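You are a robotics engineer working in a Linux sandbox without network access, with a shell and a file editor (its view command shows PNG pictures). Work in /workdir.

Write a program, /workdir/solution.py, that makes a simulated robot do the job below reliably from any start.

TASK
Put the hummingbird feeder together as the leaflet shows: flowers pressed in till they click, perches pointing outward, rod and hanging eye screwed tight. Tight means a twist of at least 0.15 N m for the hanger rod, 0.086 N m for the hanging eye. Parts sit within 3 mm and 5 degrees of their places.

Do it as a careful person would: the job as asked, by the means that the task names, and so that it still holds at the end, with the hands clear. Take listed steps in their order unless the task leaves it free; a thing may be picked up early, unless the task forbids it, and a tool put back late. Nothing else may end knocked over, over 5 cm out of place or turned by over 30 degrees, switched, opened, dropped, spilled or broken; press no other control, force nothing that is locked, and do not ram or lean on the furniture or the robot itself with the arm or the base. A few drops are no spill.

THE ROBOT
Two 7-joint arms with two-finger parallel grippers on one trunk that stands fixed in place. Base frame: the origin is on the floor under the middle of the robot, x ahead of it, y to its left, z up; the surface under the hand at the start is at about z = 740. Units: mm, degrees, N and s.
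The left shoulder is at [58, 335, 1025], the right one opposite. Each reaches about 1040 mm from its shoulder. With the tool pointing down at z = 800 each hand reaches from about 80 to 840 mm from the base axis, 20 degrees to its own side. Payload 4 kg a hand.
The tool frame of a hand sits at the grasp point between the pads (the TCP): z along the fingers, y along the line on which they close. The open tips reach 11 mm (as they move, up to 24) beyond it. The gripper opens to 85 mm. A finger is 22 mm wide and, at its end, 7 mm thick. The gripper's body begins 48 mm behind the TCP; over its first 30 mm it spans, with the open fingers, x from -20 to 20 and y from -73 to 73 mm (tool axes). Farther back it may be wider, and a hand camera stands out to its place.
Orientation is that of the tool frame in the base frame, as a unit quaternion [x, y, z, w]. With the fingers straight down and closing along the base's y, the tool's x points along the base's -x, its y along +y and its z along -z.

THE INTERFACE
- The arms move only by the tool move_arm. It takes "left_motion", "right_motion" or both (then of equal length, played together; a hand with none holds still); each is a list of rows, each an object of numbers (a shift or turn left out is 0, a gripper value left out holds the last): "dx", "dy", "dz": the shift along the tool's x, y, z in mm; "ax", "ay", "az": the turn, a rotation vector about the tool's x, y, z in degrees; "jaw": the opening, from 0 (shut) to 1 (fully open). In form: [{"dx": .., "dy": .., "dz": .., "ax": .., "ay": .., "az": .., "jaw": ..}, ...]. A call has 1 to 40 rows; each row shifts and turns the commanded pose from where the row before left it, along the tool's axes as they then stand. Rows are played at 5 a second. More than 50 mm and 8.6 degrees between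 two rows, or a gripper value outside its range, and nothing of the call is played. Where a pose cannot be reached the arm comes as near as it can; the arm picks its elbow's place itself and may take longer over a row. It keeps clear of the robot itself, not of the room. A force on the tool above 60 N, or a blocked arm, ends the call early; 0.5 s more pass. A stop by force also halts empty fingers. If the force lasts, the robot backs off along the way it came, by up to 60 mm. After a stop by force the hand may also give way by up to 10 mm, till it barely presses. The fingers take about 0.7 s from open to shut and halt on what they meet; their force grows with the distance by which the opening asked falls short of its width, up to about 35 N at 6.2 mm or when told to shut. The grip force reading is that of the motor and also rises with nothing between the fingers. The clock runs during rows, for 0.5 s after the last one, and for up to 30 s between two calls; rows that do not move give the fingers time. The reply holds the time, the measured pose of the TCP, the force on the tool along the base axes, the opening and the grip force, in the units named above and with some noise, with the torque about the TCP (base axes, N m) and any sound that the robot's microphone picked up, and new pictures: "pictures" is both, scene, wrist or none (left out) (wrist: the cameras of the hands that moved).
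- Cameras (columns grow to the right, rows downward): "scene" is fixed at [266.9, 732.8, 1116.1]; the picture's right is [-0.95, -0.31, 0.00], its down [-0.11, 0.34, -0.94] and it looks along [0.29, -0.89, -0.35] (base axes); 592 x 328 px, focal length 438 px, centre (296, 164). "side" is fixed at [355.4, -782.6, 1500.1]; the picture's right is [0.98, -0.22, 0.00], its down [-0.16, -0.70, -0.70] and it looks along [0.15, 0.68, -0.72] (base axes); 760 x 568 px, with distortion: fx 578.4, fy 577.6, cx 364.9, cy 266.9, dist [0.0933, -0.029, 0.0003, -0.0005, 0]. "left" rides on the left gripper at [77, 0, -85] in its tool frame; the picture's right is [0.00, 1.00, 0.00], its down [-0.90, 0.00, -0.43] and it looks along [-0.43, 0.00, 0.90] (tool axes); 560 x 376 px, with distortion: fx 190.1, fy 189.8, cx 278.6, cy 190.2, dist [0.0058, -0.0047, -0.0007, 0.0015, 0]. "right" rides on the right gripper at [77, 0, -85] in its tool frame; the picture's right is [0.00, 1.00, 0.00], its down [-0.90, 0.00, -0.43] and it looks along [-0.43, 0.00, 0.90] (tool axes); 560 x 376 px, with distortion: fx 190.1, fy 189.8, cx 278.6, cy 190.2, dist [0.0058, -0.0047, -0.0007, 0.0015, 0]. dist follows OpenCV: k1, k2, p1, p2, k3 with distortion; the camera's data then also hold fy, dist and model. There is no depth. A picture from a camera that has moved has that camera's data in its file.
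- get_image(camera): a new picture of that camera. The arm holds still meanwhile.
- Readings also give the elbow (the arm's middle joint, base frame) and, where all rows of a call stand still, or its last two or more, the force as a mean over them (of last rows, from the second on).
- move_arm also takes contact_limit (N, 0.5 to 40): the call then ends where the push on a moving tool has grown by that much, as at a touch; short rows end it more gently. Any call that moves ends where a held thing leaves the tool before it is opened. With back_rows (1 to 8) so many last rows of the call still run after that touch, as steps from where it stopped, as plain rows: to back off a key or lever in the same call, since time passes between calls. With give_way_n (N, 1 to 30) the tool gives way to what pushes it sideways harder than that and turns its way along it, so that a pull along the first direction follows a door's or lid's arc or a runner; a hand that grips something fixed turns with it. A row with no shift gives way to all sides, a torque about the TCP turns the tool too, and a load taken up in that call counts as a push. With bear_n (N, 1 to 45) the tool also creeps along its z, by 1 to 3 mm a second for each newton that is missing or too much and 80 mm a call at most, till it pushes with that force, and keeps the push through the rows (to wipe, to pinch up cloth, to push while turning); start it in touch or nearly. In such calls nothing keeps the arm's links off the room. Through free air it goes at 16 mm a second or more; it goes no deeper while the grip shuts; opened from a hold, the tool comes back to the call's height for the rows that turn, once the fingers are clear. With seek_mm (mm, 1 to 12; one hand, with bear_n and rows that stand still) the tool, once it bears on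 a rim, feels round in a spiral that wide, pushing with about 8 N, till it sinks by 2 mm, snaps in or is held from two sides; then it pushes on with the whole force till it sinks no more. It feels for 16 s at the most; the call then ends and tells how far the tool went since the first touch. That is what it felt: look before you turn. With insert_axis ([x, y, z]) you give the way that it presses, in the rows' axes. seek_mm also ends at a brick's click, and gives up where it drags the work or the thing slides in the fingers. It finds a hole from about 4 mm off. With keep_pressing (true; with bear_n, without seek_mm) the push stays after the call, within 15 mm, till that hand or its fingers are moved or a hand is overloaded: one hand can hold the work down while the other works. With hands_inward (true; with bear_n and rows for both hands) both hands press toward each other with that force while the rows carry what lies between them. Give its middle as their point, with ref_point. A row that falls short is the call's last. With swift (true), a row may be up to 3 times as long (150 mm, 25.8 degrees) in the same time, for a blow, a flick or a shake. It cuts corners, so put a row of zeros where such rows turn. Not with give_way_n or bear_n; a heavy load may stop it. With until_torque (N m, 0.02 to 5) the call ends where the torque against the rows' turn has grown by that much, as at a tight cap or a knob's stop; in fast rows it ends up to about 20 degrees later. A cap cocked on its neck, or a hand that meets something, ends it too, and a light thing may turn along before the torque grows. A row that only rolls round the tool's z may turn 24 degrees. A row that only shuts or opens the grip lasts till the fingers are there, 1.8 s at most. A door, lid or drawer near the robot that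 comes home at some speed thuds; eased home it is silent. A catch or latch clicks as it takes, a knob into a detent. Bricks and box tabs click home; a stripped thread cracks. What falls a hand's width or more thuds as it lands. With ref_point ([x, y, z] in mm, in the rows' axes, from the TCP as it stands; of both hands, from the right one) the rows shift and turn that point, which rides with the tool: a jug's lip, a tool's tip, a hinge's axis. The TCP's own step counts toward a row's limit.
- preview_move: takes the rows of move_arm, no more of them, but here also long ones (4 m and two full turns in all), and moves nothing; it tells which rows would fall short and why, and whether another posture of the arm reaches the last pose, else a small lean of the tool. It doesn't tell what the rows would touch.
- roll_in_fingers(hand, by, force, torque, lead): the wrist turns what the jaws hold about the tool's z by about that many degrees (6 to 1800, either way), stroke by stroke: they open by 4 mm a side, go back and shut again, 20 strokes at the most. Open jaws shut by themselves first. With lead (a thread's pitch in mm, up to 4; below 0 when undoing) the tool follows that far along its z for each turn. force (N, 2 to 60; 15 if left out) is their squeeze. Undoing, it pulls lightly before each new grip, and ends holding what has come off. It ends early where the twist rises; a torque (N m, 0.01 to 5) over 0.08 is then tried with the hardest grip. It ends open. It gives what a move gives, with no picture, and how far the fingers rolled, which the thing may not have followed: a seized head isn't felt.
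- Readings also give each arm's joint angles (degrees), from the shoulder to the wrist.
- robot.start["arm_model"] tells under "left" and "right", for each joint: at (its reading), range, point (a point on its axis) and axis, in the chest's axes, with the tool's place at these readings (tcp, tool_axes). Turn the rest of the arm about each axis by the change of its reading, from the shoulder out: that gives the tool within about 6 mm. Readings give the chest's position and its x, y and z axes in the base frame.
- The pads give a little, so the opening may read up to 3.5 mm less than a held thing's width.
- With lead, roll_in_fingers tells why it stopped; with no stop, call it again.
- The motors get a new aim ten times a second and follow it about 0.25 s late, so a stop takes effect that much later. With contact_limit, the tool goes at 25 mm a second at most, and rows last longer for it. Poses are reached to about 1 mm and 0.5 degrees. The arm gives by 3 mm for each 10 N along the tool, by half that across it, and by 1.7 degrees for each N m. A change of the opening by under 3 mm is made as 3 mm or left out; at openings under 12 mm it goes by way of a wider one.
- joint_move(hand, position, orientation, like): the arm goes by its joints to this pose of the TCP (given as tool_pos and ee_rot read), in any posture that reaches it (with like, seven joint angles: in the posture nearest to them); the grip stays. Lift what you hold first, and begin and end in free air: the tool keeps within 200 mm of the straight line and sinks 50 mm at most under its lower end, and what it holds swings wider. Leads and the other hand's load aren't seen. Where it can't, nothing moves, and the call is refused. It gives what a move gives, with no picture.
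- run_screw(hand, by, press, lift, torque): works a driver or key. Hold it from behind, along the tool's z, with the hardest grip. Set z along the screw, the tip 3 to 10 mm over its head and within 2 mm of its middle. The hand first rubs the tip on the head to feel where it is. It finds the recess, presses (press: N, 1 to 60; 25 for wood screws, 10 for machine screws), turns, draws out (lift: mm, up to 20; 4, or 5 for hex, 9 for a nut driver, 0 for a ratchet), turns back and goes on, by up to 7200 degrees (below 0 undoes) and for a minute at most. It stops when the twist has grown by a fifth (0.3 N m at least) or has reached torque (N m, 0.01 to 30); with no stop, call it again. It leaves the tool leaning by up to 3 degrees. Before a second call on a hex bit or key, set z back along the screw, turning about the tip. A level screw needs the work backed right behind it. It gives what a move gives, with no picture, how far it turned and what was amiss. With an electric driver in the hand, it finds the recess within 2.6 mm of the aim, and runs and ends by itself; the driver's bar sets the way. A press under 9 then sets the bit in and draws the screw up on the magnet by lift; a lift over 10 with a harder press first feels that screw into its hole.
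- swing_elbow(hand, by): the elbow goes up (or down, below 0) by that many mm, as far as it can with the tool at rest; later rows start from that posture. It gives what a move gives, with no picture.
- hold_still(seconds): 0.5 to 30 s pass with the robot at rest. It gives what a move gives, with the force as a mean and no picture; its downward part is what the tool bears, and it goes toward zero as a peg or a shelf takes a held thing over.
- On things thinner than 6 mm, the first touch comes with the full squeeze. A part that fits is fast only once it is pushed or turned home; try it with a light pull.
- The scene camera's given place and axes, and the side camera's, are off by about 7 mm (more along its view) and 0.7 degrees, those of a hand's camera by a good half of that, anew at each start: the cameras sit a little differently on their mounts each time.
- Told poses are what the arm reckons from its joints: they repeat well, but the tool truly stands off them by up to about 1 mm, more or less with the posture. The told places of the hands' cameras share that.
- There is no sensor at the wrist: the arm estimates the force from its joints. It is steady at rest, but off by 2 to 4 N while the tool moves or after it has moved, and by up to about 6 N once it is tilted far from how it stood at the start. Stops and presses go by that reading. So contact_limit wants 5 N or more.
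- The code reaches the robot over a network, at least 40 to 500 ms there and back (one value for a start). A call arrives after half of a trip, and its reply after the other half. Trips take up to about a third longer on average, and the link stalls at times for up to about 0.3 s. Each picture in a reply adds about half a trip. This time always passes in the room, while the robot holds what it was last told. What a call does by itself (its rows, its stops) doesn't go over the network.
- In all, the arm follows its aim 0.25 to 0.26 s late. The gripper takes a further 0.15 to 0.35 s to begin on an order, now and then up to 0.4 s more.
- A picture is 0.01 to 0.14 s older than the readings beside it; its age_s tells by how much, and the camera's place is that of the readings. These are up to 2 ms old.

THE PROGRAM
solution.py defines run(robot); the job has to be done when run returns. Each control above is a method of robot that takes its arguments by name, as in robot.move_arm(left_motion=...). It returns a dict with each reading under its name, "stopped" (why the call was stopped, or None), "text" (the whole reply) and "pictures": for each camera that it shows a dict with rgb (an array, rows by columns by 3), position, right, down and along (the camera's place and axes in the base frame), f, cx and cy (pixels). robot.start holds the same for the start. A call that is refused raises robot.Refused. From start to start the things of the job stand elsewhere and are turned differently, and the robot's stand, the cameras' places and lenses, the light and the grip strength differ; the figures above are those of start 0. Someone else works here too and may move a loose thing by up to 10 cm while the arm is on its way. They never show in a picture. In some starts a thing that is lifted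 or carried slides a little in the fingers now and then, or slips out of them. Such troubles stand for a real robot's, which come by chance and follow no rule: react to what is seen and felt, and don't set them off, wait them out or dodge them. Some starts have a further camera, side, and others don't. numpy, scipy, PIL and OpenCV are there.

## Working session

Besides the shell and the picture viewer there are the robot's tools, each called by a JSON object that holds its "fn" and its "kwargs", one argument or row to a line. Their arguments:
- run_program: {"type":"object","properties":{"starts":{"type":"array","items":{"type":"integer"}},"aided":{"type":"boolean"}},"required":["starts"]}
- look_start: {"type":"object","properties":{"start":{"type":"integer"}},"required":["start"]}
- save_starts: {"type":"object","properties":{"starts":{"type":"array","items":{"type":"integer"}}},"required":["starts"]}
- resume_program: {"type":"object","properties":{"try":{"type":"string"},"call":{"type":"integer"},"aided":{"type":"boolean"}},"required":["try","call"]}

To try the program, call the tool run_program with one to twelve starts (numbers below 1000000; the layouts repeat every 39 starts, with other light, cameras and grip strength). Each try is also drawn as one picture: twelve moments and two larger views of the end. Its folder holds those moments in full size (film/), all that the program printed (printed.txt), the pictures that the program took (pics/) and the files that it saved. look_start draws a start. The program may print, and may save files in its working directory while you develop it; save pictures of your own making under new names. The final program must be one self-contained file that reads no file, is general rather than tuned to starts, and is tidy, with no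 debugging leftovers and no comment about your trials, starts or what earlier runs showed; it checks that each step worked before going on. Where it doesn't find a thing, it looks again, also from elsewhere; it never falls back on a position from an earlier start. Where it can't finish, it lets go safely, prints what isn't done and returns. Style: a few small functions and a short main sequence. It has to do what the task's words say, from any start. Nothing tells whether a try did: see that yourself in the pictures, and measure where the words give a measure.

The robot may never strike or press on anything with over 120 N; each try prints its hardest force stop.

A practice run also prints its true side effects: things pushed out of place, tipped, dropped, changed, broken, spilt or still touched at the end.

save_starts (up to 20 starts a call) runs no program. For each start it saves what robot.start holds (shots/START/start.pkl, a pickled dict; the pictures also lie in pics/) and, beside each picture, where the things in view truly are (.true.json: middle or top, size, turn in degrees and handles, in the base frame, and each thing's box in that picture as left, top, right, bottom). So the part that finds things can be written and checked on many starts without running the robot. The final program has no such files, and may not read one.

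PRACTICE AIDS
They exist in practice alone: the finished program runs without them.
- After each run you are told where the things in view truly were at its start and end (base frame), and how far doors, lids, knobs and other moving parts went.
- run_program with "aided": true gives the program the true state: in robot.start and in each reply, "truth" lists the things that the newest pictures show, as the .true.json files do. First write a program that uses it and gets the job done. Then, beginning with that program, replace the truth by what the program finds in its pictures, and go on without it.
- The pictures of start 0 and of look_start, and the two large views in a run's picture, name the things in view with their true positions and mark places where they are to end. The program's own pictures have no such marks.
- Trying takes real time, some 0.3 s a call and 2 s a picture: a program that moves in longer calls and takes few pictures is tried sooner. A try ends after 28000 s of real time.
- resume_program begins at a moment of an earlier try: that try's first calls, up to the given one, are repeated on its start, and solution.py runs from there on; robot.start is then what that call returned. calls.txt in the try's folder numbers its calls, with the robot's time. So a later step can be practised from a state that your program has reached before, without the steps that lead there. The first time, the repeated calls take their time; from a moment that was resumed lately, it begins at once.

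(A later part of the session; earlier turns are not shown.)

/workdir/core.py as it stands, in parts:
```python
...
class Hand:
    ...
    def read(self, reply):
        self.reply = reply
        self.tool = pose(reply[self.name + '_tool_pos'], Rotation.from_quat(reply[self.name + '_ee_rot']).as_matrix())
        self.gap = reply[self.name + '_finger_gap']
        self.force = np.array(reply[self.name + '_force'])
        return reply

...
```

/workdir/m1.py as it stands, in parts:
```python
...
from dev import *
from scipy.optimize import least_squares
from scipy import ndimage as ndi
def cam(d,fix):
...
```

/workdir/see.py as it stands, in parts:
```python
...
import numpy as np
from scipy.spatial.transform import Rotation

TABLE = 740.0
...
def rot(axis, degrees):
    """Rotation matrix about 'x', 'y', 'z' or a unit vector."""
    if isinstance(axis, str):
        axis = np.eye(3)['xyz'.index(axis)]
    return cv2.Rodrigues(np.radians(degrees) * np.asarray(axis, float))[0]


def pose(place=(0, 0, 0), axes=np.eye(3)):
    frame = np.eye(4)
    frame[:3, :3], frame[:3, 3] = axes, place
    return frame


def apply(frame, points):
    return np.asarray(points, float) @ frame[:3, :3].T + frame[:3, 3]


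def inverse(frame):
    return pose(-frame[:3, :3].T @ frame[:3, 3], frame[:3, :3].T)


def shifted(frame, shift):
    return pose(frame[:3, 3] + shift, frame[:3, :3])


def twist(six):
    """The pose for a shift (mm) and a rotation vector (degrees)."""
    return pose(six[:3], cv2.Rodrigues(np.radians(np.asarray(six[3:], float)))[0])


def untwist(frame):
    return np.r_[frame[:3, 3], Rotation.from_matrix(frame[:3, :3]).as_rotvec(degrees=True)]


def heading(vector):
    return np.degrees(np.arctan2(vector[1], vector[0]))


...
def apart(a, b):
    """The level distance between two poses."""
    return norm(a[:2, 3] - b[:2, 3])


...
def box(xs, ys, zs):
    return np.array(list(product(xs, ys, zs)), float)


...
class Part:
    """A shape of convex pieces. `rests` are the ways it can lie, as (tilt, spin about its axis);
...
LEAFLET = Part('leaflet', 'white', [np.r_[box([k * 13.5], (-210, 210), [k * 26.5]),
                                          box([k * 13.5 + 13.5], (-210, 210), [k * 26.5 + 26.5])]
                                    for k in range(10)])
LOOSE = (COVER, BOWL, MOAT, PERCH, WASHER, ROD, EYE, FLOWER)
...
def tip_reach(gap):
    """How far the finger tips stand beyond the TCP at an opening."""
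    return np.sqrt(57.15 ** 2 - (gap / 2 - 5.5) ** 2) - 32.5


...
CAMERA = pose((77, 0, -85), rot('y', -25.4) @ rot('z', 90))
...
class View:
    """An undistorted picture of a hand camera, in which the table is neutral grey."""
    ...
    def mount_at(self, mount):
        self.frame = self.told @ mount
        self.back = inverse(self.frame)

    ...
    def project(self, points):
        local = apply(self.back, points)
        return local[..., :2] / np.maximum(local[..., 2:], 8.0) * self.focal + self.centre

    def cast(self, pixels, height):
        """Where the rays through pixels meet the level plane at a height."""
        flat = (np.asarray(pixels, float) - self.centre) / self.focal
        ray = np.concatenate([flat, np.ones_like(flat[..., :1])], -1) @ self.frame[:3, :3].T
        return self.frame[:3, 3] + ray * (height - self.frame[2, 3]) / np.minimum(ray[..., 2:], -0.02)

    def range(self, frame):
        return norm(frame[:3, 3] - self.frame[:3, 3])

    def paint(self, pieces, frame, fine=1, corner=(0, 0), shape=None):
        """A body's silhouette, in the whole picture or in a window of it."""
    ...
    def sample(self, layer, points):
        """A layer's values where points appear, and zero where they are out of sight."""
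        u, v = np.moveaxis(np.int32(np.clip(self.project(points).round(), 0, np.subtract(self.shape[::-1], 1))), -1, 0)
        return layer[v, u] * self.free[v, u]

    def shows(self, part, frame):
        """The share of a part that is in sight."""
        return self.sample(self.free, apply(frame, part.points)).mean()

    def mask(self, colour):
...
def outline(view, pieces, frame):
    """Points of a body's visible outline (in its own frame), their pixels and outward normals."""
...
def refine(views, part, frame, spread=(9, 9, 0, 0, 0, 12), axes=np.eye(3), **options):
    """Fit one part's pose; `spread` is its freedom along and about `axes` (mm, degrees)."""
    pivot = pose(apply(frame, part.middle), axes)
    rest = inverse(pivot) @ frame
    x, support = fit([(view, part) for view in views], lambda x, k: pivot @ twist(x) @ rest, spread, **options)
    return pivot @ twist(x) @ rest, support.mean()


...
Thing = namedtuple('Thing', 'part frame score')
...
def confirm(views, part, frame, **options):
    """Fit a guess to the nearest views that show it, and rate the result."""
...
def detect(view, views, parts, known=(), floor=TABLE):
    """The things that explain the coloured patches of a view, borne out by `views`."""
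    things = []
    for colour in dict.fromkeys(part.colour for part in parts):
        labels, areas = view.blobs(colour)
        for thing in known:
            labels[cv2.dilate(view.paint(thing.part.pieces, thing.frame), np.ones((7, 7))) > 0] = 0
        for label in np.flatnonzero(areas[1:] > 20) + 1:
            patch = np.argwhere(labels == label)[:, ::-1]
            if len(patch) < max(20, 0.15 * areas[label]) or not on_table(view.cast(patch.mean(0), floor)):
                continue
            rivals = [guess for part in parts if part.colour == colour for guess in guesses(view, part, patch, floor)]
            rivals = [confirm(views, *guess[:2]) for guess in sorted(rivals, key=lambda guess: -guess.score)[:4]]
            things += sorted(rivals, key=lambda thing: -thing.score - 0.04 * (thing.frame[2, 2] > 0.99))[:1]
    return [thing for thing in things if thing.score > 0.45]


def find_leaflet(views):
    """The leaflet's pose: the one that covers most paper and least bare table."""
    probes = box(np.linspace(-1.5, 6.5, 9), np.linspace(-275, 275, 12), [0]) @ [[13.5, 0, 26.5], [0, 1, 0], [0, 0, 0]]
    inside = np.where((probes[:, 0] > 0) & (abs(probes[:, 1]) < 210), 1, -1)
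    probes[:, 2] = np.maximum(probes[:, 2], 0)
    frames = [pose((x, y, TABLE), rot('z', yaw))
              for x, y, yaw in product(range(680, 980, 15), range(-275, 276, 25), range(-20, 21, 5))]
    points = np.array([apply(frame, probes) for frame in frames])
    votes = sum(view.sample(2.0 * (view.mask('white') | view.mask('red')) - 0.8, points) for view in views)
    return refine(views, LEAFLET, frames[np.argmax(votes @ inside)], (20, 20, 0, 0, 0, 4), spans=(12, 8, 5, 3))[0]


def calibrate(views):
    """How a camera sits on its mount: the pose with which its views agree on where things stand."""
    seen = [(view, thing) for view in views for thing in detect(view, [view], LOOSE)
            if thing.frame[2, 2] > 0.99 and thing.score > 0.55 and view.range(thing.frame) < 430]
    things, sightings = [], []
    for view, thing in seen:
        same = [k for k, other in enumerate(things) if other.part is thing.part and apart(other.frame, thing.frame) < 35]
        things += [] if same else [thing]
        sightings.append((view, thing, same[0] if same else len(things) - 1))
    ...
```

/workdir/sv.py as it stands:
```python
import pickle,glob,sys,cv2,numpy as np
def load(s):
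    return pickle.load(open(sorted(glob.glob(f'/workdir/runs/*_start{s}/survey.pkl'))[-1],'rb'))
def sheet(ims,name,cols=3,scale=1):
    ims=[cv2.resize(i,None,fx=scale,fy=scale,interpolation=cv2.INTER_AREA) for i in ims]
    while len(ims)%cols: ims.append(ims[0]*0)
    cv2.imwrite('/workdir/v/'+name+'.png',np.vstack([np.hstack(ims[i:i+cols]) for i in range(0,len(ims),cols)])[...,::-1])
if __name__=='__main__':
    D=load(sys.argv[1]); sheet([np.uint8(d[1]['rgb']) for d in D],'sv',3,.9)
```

View /workdir/v/m.png

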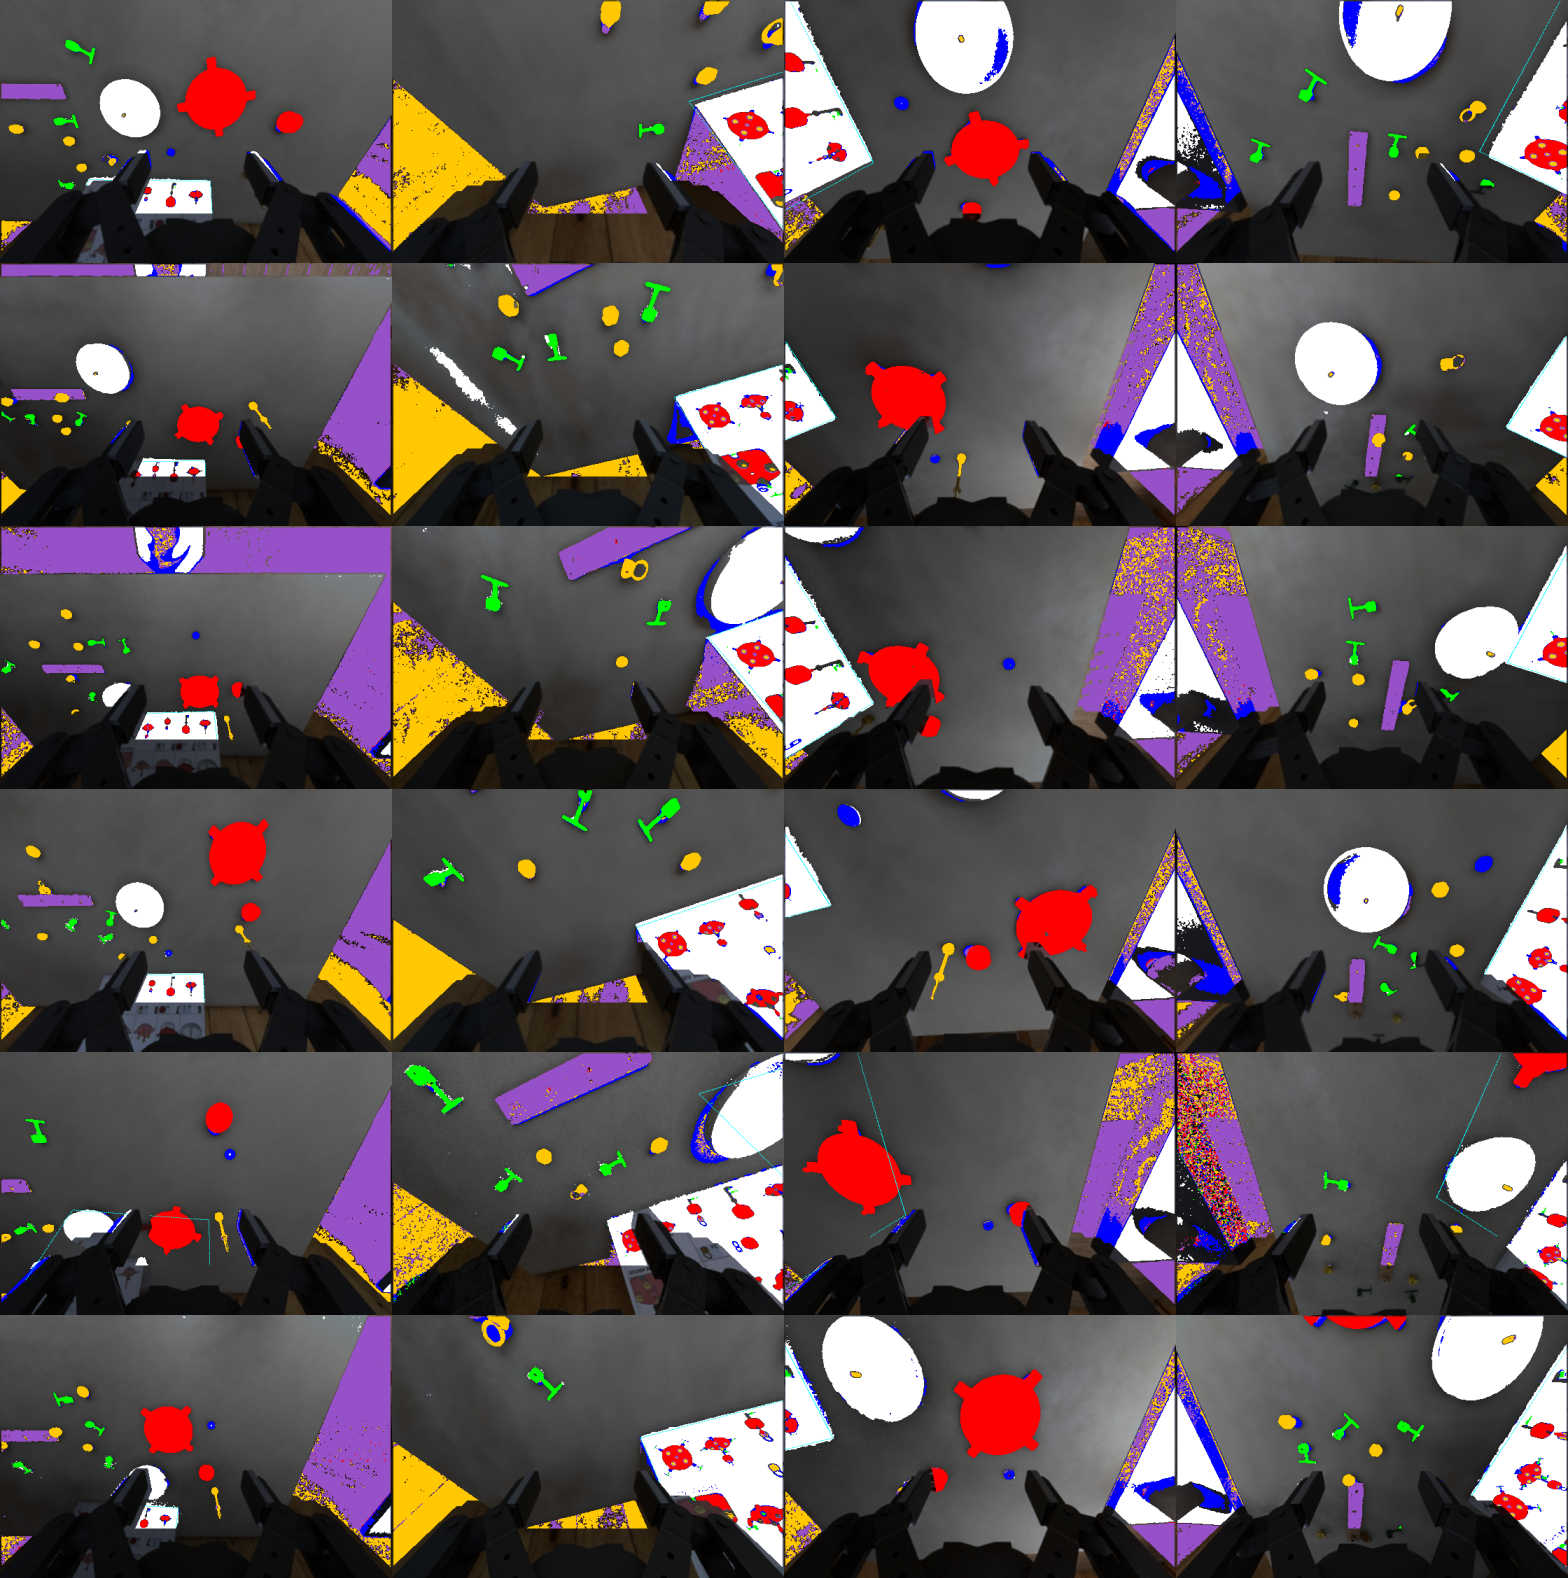

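View /workdir/start0/pics/000_side.png

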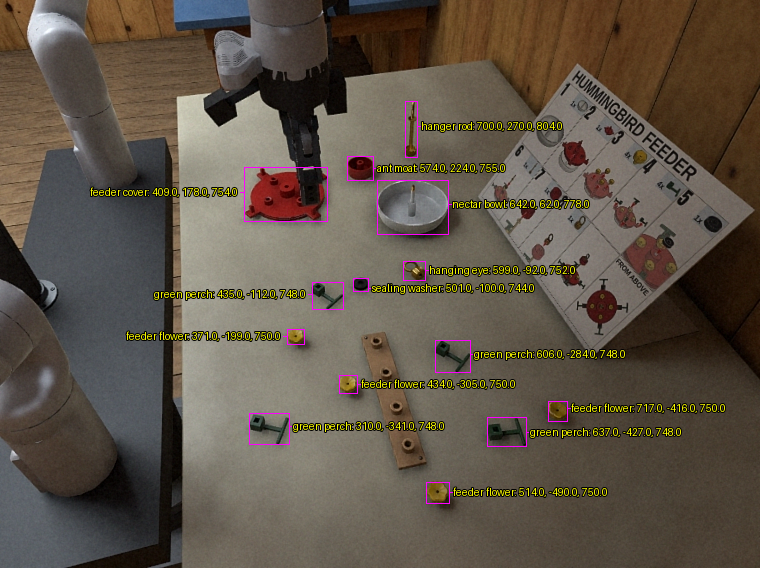

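```bash
cd /workdir && cat ex9.py; cat exlib.py; cat ex7.py | head -120
```

```text
import pickle
def stance(h,place,turn,lean=0):
    b=h.bearing(place)
    return pose(place,rot('z',b)@rot('y',-lean)@rot('z',h.side*turn)@DOWN)
def run(robot):
    H=[Hand(robot,'left'),Hand(robot,'right')]
    out=[]
    def shot(h,g,**kw):
        h.go(g,rest=2,look=True,step=70,turn=20); say(h,'view',g); print(h.reply[h.name+'_joint angles'])
        out.append((h.name,h.reply['pictures'][h.name],h.gap,h.reply.get('truth')))
    for h in H: out.append((h.name,robot.start['pictures'][h.name],h.gap,robot.start.get('truth')))
    for h in H:
        shot(h,stance(h,(690,400*h.side,930),15,10))
        shot(h,stance(h,(380,480*h.side,990),15))
    for h in H:
        for t in (15,110,205,300): shot(h,stance(h,(520,120*h.side,920),t))
        if h is H[0]: h.go(stance(h,(380,480*h.side,990),200),step=70,turn=20)
    pickle.dump(out,open('survey.pkl','wb'))
np.set_printoptions(precision=2,suppress=True,linewidth=150)
def dn(p,yaw=0): return pose(p,rot('z',yaw)@DOWN)
def say(h,tag,goal=None):
    r=h.reply; extra={k:v for k,v in r.items() if not k.startswith(('left','right','chest','pictures','text','truth','clock','arm_model','stopped in')) and v}
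    print(f"[{r['clock']}] {h.name[0]} {tag}: p={h.tool[:3,3]}",'' if goal is None else f"err={untwist(inverse(goal)@h.tool)}",f"gap={h.gap} F={h.force} T={r[h.name+'_torque']} gf={r[h.name+'_grip_force']}",extra or '')
def other(h): return [l for l in h.reply['text'].split('\n') if not l.startswith(('left_','right_','chest','clock'))]
def settle(h,goal,tol=.25,n=4,**kw):
    for k in range(n):
        e=untwist(inverse(goal)@h.tool)
        if norm(e[:2])<tol and abs(e[2])<2*tol and norm(e[3:])<.4: break
        h.go(goal,**kw); say(h,'settle',goal)
def at_height(h,z): return pose((*h.aim[:2,3],max(z,h.aim[2,3])),h.aim[:3,:3])
def travel(h,goal,z=900,**kw):
    up=pose((*goal[:2,3],max(z,goal[2,3])),goal[:3,:3])
    h.go(at_height(h,z),up,goal,**kw)
def calibrate(h,kind,T,top):
    V=[]; b=h.bearing(T[:3,3])
    for psi,back,side,z in((20,45,0,45),(110,0,30,85),(200,45,0,45),(110,70,-30,45)):
        yaw=b+h.side*psi; g=dn(T[:3,3]+rot('z',yaw)@[back,side,0]+[0,0,top+z],yaw)
        if not V: travel(h,g,930,look=True,rest=2)
        else: h.go(g,look=True,rest=2,step=48,turn=20)
        say(h,'cal',g); V.append(h.view())
    def place(x,k): return V[k].frame@inverse(V[k].told@twist(x[:6]))@T@twist(np.r_[x[6:8],0,0,0,x[8]])
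    x,s=fit([(v,PARTS[kind]) for v in V],place,[8,8,8,1,1,1,20,20,10],(14,10,6,4,2.5,1.5,1.5))
    h.mount=twist(x[:6]); print('MOUNT',h.name,repr(x),s)
    return T@twist(np.r_[x[6:8],0,0,0,x[8]])
def pick(h,kind,T,yaw,tipz,width,top,squeeze=0):
    """T rough; yaw absolute, or relative to the part for a perch"""
    y=lambda T: yaw+(heading(T[:,0]) if kind=='perch' else 0)
    g=dn(T[:3,3]+rot('z',y(T))@[40,0,0]+[0,0,top+45],y(T))
    travel(h,g,max(880,g[2,3]),gap=width+16,look=True,rest=2); say(h,'look',g)
    T,s=refine([h.view()],PARTS[kind],T,[9,9,0,0,0,9]); print(' fit',kind,T[:3,3],heading(T[:,0]),s)
    g=dn(T[:3,3]+[0,0,tipz+tip_reach(width)],y(T))
    h.go(shifted(g,[0,0,top-tipz+12]),g,rest=1); say(h,'down',g)
    G=h.tool; h.jaws(squeeze); say(h,'shut',g)
    hold=inverse(G)@T; hold[1,3]=0
    h.go(shifted(g,[0,0,15]),look=True,rest=2); say(h,'lift')
    H,s=refine([h.view()],PARTS[kind],h.tool@hold,[3,1,3,1,3,3],h.tool[:3,:3]); print(' inhand',inh(h,hold,H),s)
    return hold
def insert(h,kind,hold,seat,depth,press,z=900,target=None):
    g=seat@inverse(hold)
    hv=shifted(g,[0,0,depth+18]); travel(h,hv,z,look=True,rest=2); say(h,'hover',hv); v=h.view()
    H,s=refine([v],PARTS[kind],h.tool@hold,[3,1,3,1,3,3],h.tool[:3,:3]); print(' inhand',inh(h,hold,H),s)
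    if target:
        T,s=refine([v],PARTS[target[0]],target[1],[5,5,0,0,0,3]); print(' target',T[:3,3],heading(T[:,0]),s)
        g=T@inverse(target[1])@g
    hv=shifted(g,[0,0,depth+3]); h.go(hv,rest=2); say(h,'near',hv)
    h.go(shifted(g,[0,0,-3]),contact_limit=6); say(h,'descend',g); print(other(h))
    if h.tool[2,3]-g[2,3]>min(4,depth/2):
        h.play([{}]*3,bear_n=press,seek_mm=4); say(h,'seek',g); print(other(h))
    else:
        h.play([{}]*6,bear_n=press); say(h,'press',g); print(other(h))
    return g
def release(h,width,rise=50):
    h.jaws(width+10); say(h,'open'); h.go(shifted(h.tool,[0,0,rise]),look=True,rest=2); say(h,'up')
    for t in h.reply.get('truth',[]): 
        if norm(np.array(t['centre'][:2])-h.tool[:2,3])<130: print('   ',t['name'],t['centre'],t['yaw'],t['tilt'])

def inh(h,hold,H):
    A=inverse(h.tool)@H
    return np.r_[A[:3,3]-hold[:3,3],untwist(A@inverse(hold))[3:]]
def truth(h,*names):
    for t in h.reply.get('truth',[]):
        if any(n in t['name'] for n in names): print('   ',{k:v for k,v in t.items() if k not in('size','box')})
def snap(h,*names):
    r=h.robot.get_image(camera='scene')
    T={t['name']:t for t in r.get('truth',[])}
    print('     ',[(n,T[n]['centre'],T[n]['yaw'],T[n]['tilt'],T[n]['foot_top_z']) for n in T if any(k in n for k in names)], 'tool',round(heading(-h.tool[:3,0]),1))
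def grasp(c,a,lean,px,pz,w):
    z=rot(a,lean)@-UP; x=np.cross(a,z); R=np.c_[x,a,z]
    return pose(c-R@[px,0,tip_reach(w)-pz],R)
def run(robot):
    L,R=Hand(robot,'left'),Hand(robot,'right')
    L.mount=twist(np.array([-1.24,  5.28, -0.76, -0.1 , -0.31, -0.55]))
    R.mount=twist(np.array([-3.22, -2.95, 14.07, -0.42, -0.16, -0.29]))
    g=dn((533.5,-47.3,895),290)
    L.go(pose(L.aim[:3,3],g[:3,:3]),gap=32,turn=25); say(L,'back')
    L.go(g,rest=1); L.go(shifted(g,[0,0,-14]),contact_limit=6); say(L,'palm'); L.jaws(0); say(L,'shut'); snap(L,'rod','bowl')
    L.play([{'az':24}]*8,bear_n=8,until_torque=.1); say(L,'run'); snap(L,'rod','bowl')
    for k in range(3):
        L.play([{'az':8}]*6,bear_n=30,until_torque=.25); say(L,'tight'); snap(L,'rod','bowl')
        if L.reply['stopped']: break
    L.read(robot.hold_still(seconds=.5)); say(L,'still')
    L.jaws(35); say(L,'open'); L.go(shifted(L.tool,[0,0,85]),rest=2,look=True); say(L,'up')
    C,s=refine([L.view()],PARTS['cover'],pose((533,-48,769),rot('z',72)),[8,8,0,0,0,15],spans=(10,6,4,2.5,1.5,1.5)); print('cover',C[:3,3],heading(C[:,0]),s)
    L.go(shifted(L.aim,[0,200,0]))
    hold=pick(L,'moat',pose((569,418,740)),90,10,54,30)
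    L.go(shifted(L.aim,[0,-100,230]))
    insert(L,'moat',hold,pose(C[:3,3]+[0,0,127]),39,5,960,('cover',C)); release(L,54,70)
    L.go(dn((400,400,1000),60))
    E=pose((699,-104,752),rot('z',-36)@rot('x',90))@pose((0,0,-20.7))
    R.go(dn((680,-190,850),70),gap=44,look=True,rest=2)
    E,s=refine([R.view()],PARTS['eye'],E,[8,8,0,0,0,15]); print('eye',repr(E),s)
    a=E[:3,0]; c=apply(E,(0,0,27.4))
    gs=[grasp(c,sa*a,sl*55,-3,4,28) for sa in(1,-1) for sl in(1,-1)]
    g=[g for g in gs if g[:3,2]@E[:3,2]<0 and g[2,0]>0][0]
    R.go(shifted(g,[0,0,50]),shifted(g,[0,0,20]),rest=2,look=True); say(R,'over',shifted(g,[0,0,20]))
    R.go(g,contact_limit=8); say(R,'down',g); hold=inverse(R.tool)@E
    R.jaws(0); say(R,'shut'); R.go(shifted(g,[0,0,60]),look=True,rest=2); say(R,'lift'); snap(R,'eye')
    cands=[pose((400,-280,740),rot('z',y))@inverse(hold) for y in range(0,360,15)]
    g=max(cands,key=lambda g:-g[:3,2]@[.7,.7,0]); print(repr(g))
    R.go(shifted(g,[0,0,70]),shifted(g,[0,0,8]),rest=2,look=True); say(R,'hover',shifted(g,[0,0,8])); snap(R,'eye')
    R.go(shifted(g,[0,0,-3]),contact_limit=6); say(R,'set',g); R.jaws(44); R.go(shifted(g,[0,0,60]),rest=2,look=True); snap(R,'eye')
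    E=g@hold
    hold=pick(R,'eye',E,heading(E[:,0]) ,17,4.2,42)
    R.go(shifted(R.aim,[0,0,200]))
    top=pose(C[:3,3]+[0,0,157])
    b=R.bearing(top[:3,3])
    seat=pose(top[:3,3],rot('z',b-10-heading(-inverse(hold)[:3,0])))
    insert(R,'eye',hold,seat,9,8,990,('cover',C)); snap(R,'eye','bowl')
    for k in range(7):
        R.play([{'az':24}]*13,bear_n=8,until_torque=.1); say(R,'run'); snap(R,'eye','bowl')
        if R.reply['stopped'] and k>3: break
        n=round((b-10-R.split(R.aim)[5])/24)
        R.jaws(36); R.play([{'az':-24}]*n); say(R,'back'); R.jaws(0); say(R,'shut')
    for press in(15,15,15,25,25,25,40,40,40):
        R.play([{'az':8},{},{}],bear_n=press); say(R,f'tight {press}'); snap(R,'eye','bowl','rod')
```

```bash
cd /workdir && python - <<'E'
s=open('see.py').read()
i=s.index('def find_leaflet')
s=s[:i]+'''def find_leaflet(views):
    """The leaflet's pose: the one that covers most paper and least else."""
    probes = box(np.linspace(-1.5, 6.5, 9), np.linspace(-275, 275, 12), [0]) @ [[13.5, 0, 26.5], [0, 1, 0], [0, 0, 0]]
    inside = (probes[:, 0] > 0) & (abs(probes[:, 1]) < 210)
    probes[:, 2] = np.maximum(probes[:, 2], 0)
    frames = [pose((x, y, TABLE), rot('z', yaw))
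              for x, y, yaw in product(range(650, 1000, 15), range(-300, 301, 25), range(-20, 21, 5))]
    points = np.array([apply(frame, probes) for frame in frames])
    paper = sum(view.sample(np.int32(view.mask('white') | view.mask('red')), points) for view in views)
    other = sum(np.int32(view.sample(view.free, points)) for view in views) - paper
    votes = np.where(inside, paper - 2 * other, -paper).sum(1)
    return refine(views, LEAFLET, frames[np.argmax(votes)], (20, 20, 0, 0, 0, 4), spans=(12, 8, 5, 3))[0]


def calibrate(views, known):
    """Find how a camera sits on its mount: so that its views agree on where things stand."""
    seen = [(view, thing) for view in views for thing in detect(view, [view], LOOSE, known)
            if thing.frame[2, 2] > 0.99 and thing.score > 0.6 and view.shows(thing.part, thing.frame) > 0.8]
    for tolerance in (30, 8):
        middles = np.array([apply(thing.frame, thing.part.middle) for _, thing in seen])
        pixels = [view.project(middle) for (view, _), middle in zip(seen, middles)]
        weight = np.array([(250 / view.range(thing.frame)) ** 2 * thing.score for view, thing in seen])
        same = np.array([[a.part is b.part and apart(a.frame, b.frame) < tolerance for _, b in seen] for _, a in seen])
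        average = same * weight ** 2 / (same @ weight ** 2)[:, None]

        def scatter(six):
            for view in views:
                view.mount_at(twist(six))
            places = np.array([view.cast(pixel, z) for (view, _), pixel, z in zip(seen, pixels, middles[:, 2])])
            return np.r_[((places - average @ places)[:, :2] * weight[:, None]).ravel(), six / [15, 15, 25, 1, 1, 1] / 2]

        six = least_squares(scatter, np.zeros(6), loss='soft_l1', f_scale=0.4, diff_step=None).x
        print(len(seen), np.median(abs(scatter(six))), six)  #DBG
        scatter(six)
        seen = [(view, confirm([view], thing.part, shifted(thing.frame, view.cast(pixel, middle[2]) - middle)))
                for (view, thing), pixel, middle in zip(seen, pixels, middles)]
    return twist(six)
'''
s=s.replace("from scipy.spatial.transform import Rotation","from scipy.optimize import least_squares\nfrom scipy.spatial.transform import Rotation")
s=s.replace("""        for thing in known:
            labels[cv2.dilate(view.paint(thing.part.pieces, thing.frame), np.ones((7, 7))) > 0] = 0
""","""        for thing in known:
            if thing.part.colour in (colour, 'white'):
                labels[cv2.dilate(view.paint(thing.part.pieces, thing.frame), np.ones((7, 7))) > 0] = 0
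""")
open('see.py','w').write(s)
E
cat > t8.py <<'E'
from see import *
from sv import *
import time,sys
np.set_printoptions(precision=2,suppress=True,linewidth=150)
for s in map(int,sys.argv[1:]):
    D=load(s); t=time.time()
    V=[View(d[1],np.eye(4),d[2]) for d in D]; t1=time.time()
    L=find_leaflet(V); tr=[t for d in D for t in d[3] if 'leaf' in t['name']][:1]
    print(s,round(t1-t,1),round(time.time()-t1,1),apply(L,(96,0,133)),heading(L[:,0])-90,[(t['centre'],t['yaw']) for t in tr])
    for h in('left','right'):
        t=time.time()
        M=calibrate([v for v,d in zip(V,D) if d[0]==h],[Thing(LEAFLET,L,1)])
        p=apply(inverse(CAMERA),(0,0,20))
        print(h,untwist(M),'at tip',apply(CAMERA@M,p)-(0,0,20),round(time.time()-t,1))
for six in([-1.24,5.28,-0.76,-0.1,-0.31,-0.55],[-3.22,-2.95,14.07,-0.42,-0.16,-0.29]): print(apply(CAMERA@twist(np.array(six)),p)-(0,0,20))
E
python t8.py 16 29
```

```text
16 1.0 1.4 [883.53  13.34 873.  ] -90.80161488484119 [([888.0, 9.0, 873.0], -91.0)]
33 0.08987517801020914 [-1.8   5.14 -0.19 -0.03 -0.21 -0.31]
33 0.04523862604800459 [-1.65  5.36 -0.33 -0.04 -0.23 -0.32]
left [-1.65  5.36 -0.33 -0.04 -0.23 -0.32] at tip [-4.77 -2.03 -2.65] 2.3
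43 0.08522482825090633 [-2.49 -1.53 14.6  -0.07 -0.21 -0.65]
43 0.06668002776969278 [-2.36 -1.83 14.53 -0.1  -0.24 -0.63]
right [-2.36 -1.83 14.53 -0.1  -0.24 -0.63] at tip [-4.75 -2.62 13.78] 4.3
29 1.0 1.1 [1015.5  -199.98  873.  ] -85.7713299096143 [([1001.0, -197.0, 873.0], -87.0)]
23 0.06359902900239034 [ 5.51  0.24  1.61 -0.21  0.21 -0.04]
23 0.047740727758708676 [ 5.44  0.15  1.58 -0.22  0.21 -0.02]
left [ 5.44  0.15  1.58 -0.22  0.21 -0.02] at tip [-1.21  5.92  1.07] 2.0
36 0.09721680977573102 [ 3.86 -2.2  13.04 -0.28  0.19 -0.15]
36 0.10685550370880063 [ 3.95 -2.84 12.94 -0.34  0.18 -0.08]
right [ 3.95 -2.84 12.94 -0.34  0.18 -0.08] at tip [-3.6   4.39 12.45] 3.7
[-4.63 -1.7  -3.09]
[-4.14 -3.45 13.41]
```

```bash
cd /workdir && ls runs; grep -h "inhand\|MOUNT" runs/*/printed.txt | cut -c1-150 | head -50; grep -l "preview" runs/*/printed.txt
```

```text
002_start1
004_start2
005_start2
006_start16
007_start16
008_start16
009_start16
010_start16
011_start16
012_start16
013_start16
013_start18
013_start19
013_start24
013_start29
013_start38
MOUNT right array([-3.22, -2.95, 14.07, -0.42, -0.16, -0.29, -0.26, -0.21,  0.97]) [np.float64(1.0), np.float64(1.0), np.float64(1.0), np.float64(1.0)
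 inhand [ 0.02 -0.61 -0.06  0.18 -0.2  -0.22] 0.9746835443037974
MOUNT left array([-1.15,  6.25, -0.6 ,  0.23, -0.44, -0.19,  1.58,  0.69, -0.07]) [np.float64(1.0), np.float64(0.9635627530364372), np.float64(0.94797
 inhand [-0.98  2.15  0.12 -0.43 -0.11 -0.04] 1.0
 inhand [-0.98  1.77 -0.19 -0.76 -0.18 -0.13] 1.0
 inhand [ 0.51 -0.52 -0.89  0.21  0.41 -0.18] 0.9285714285714286
 inhand [-0.34 -0.69  0.38  0.07 -0.27  0.07] 1.0
 inhand [-0.44  0.62 -0.05  0.21  1.16 -0.37] 0.9545454545454546
 inhand [-0.85  0.63 -0.15  0.15  1.63 -0.24] 0.9942857142857143
MOUNT left array([-1.24,  5.28, -0.76, -0.1 , -0.31, -0.55, -0.96,  0.24,  0.47]) [np.float64(0.9569288389513109), np.float64(0.9453125), np.float64(0
 inhand [-1.43  1.44  1.03 -0.05 -0.87 -0.15] 1.0
 inhand [-1.52  1.46  0.89 -0.07 -0.73  0.04] 1.0
 inhand [-1.22  0.42  2.92 -0.07 -0.94  0.01] 0.9545454545454546
 inhand [-1.04  0.62  4.08 -0.03 -0.97  0.33] 0.9545454545454546
 inhand [-0.66  0.5   3.73 -0.2  -0.84  0.32] 0.9552238805970149
 inhand [-1.97  0.55  0.21 -0.94 -3.22 -0.16] 0.5
 inhand [ 0.05  0.29 -0.87 -0.3  -0.36  0.14] 1.0
 inhand [ 1.67  0.29 -0.73 -0.03  0.8  -0.13] 0.7063492063492064
 inhand [-1.8  -0.7   1.12  0.21 -1.26  0.15] 1.0
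 inhand [-2.73 -0.22  1.15  0.02 -1.94  0.25] 0.9259259259259259
```

```bash
cd /workdir && cat > t9.py <<'E'
from see import *
from sv import *
import time,sys
np.set_printoptions(precision=2,suppress=True,linewidth=150)
M={'left':[-1.65,5.36,-0.33,-0.04,-0.23,-0.32],'right':[-2.36,-1.83,14.53,-0.1,-0.24,-0.63]}
D=load(16); ims=[]
tip=tip_reach(85)
TIPS=Part('tips','black',[box((-11,11),(s*42.5,s*50),(tip-25,tip)) for s in(1,-1)])
for k,d in enumerate(D):
    v=View(d[1],twist(np.array(M[d[0]])),d[2]); v.free[2:-2,2:-2]=True
    tool=v.told@inverse(CAMERA)
    F,s=refine([v],TIPS,tool,(5,5,5,0,0,0),tool[:3,:3],spans=(3,2,1.5,1.5))
    print(k,d[0],untwist(inverse(tool)@F)[:3],round(s,2),d[2])
    if k in(6,10):
        im=np.uint8(np.clip(v.rgb*200,0,255)); im=cv2.resize(im,None,fx=5,fy=5,interpolation=cv2.INTER_CUBIC)
        for p in outline(v,TIPS.pieces,F)[1]: cv2.circle(im,(int(p[0]*5+2.5),int(p[1]*5+2.5)),1,(0,255,255),-1)
        ims.append(im[850:1400,650:2150])
sheet(ims,'m',1,1)
E
python t9.py
```

```text
0 left [ 0.76  0.14 -0.97] 0.44 85.2
1 right [0.81 0.21 0.08] 0.44 85.2
2 left [ 0.77  0.16 -0.97] 0.44 85.2
3 left [ 0.94  0.18 -0.91] 0.4 85.2
4 right [0.79 0.23 0.07] 0.44 85.2
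5 right [0.85 0.24 0.13] 0.42 85.2
6 left [ 0.78  0.15 -1.03] 0.43 85.2
7 left [ 0.62  0.18 -1.11] 0.44 85.2
8 left [ 0.58  0.14 -1.09] 0.43 85.2
9 left [ 0.83  0.14 -0.91] 0.39 85.2
10 right [0.82 0.22 0.05] 0.43 85.2
11 right [0.87 0.17 0.06] 0.45 85.2
12 right [ 0.81  0.17 -0.06] 0.45 85.2
13 right [ 0.7   0.21 -0.06] 0.4 85.2
```

View /workdir/v/m.png

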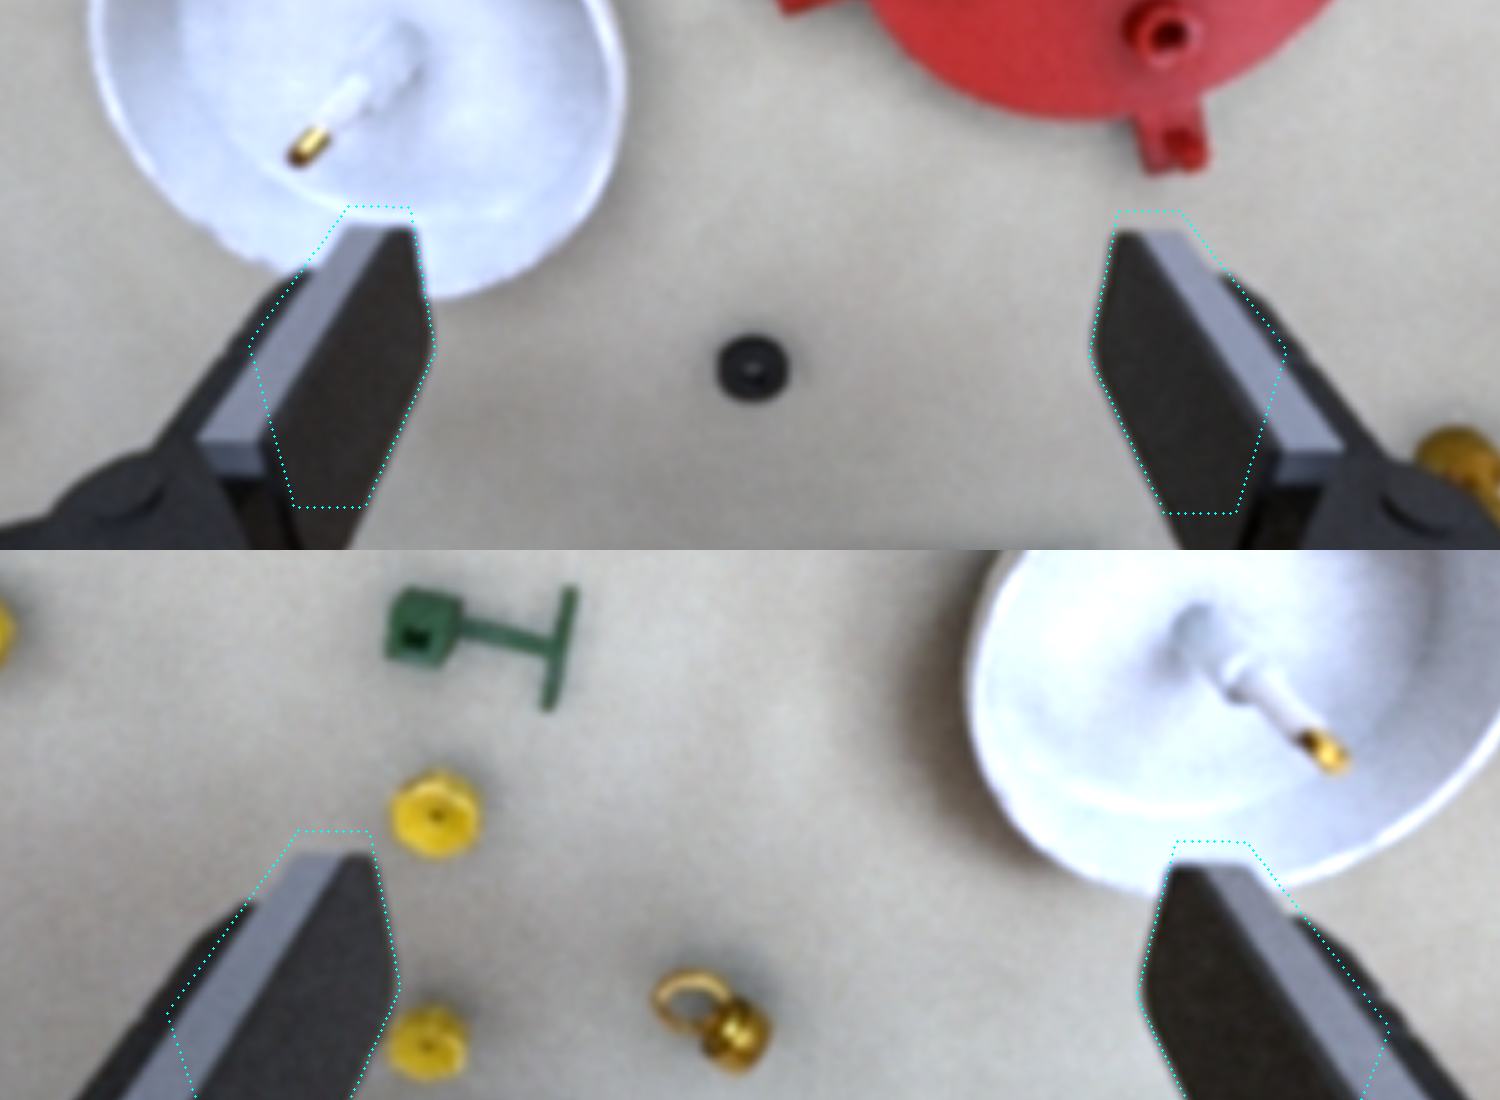

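```bash
cd /workdir && cat > t9.py <<'E'
from see import *
from sv import *
import time,sys,io,contextlib
np.set_printoptions(precision=2,suppress=True,linewidth=150)
ims=[];MM={}
tip=tip_reach(85)
for st in(16,18,19,24,29,38):
  D=load(st); V=[View(d[1],np.eye(4),d[2]) for d in D]; L=find_leaflet(V)
  for h in('left','right'):
    W=[v for v,d in zip(V,D) if d[0]==h]
    with contextlib.redirect_stdout(io.StringIO()): M=calibrate(W,[Thing(LEAFLET,L,1)])
    MM[st,h]=M
    TIPS=Part('tips','black',[box((-11,11),(s*42.5,s*46),(tip-15,tip-3)) for s in(1,-1)])
    r=[]
    for v in W:
        v.free[2:-2,2:-2]=True; tool=v.told@inverse(CAMERA)
        F,s=refine([v],TIPS,tool,(5,5,5,0,0,0),tool[:3,:3],spans=(4,3,2,1.5,1.5)); r.append(untwist(inverse(tool)@F)[:3])
    print(st,h,untwist(M),np.median(r,0),np.std(r,0))
    if st in(16,24):
        v=W[3];tool=v.told@inverse(CAMERA)
        im=np.uint8(np.clip(v.rgb*200,0,255)); im=cv2.resize(im,None,fx=10,fy=10,interpolation=cv2.INTER_CUBIC)
        for p in v.project(apply(tool,box((-11,11),(-42.5,-50),(tip,tip-37.5)))): cv2.circle(im,(int(p[0]*10+5),int(p[1]*10+5)),4,(0,255,255),-1)
        p=np.int32(v.project(apply(tool,(0,-46,tip)))*10); ims.append(im[p[1]-200:p[1]+600,p[0]-500:p[0]+250])
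pickle.dump(MM,open('v/mounts.pkl','wb'))
sheet(ims,'m',4,.55)
E
python t9.py
```

```text
16 left [-1.65  5.36 -0.33 -0.04 -0.23 -0.32] [-2.42  0.16  2.05] [1.28 0.02 0.11]
16 right [-2.36 -1.83 14.53 -0.1  -0.24 -0.63] [-2.33  0.22  3.07] [0.03 0.02 0.02]
18 left [ 3.43 -0.52  1.74 -0.45  0.07  0.02] [-2.6   0.1   1.78] [1.31 0.05 0.13]
18 right [-0.56 -0.62 -2.73 -0.14 -0.03 -0.19] [-2.66  0.18  2.88] [0.1  0.05 0.09]
19 left [ 2.04 -0.68  5.32 -0.04 -0.75 -0.46] [-2.49  0.47  2.15] [0.59 0.05 0.1 ]
19 right [ 1.25 -0.54 -5.05 -0.15  0.2  -0.13] [-2.03  0.82  3.09] [0.07 0.03 0.04]
24 left [-0.   -2.93  3.24  0.1  -0.08  0.18] [-1.79  0.01  1.32] [0.08 0.03 0.03]
24 right [-3.34 -2.32  7.92  0.1   0.06  0.36] [-1.93  0.15  2.63] [0.08 0.03 0.08]
29 left [ 5.44  0.15  1.58 -0.22  0.21 -0.02] [-2.05  0.61  1.4 ] [0.36 0.2  0.35]
29 right [ 3.95 -2.84 12.94 -0.34  0.18 -0.08] [-1.75  1.31  3.35] [0.08 0.03 0.06]
38 left [ 1.33  1.99 -0.5   0.12  0.13 -0.2 ] [-1.97  0.69  1.5 ] [0.83 0.04 0.15]
38 right [-0.45  0.77  1.16  0.21  0.39 -0.11] [-1.8   0.65  3.13] [0.03 0.02 0.03]
```

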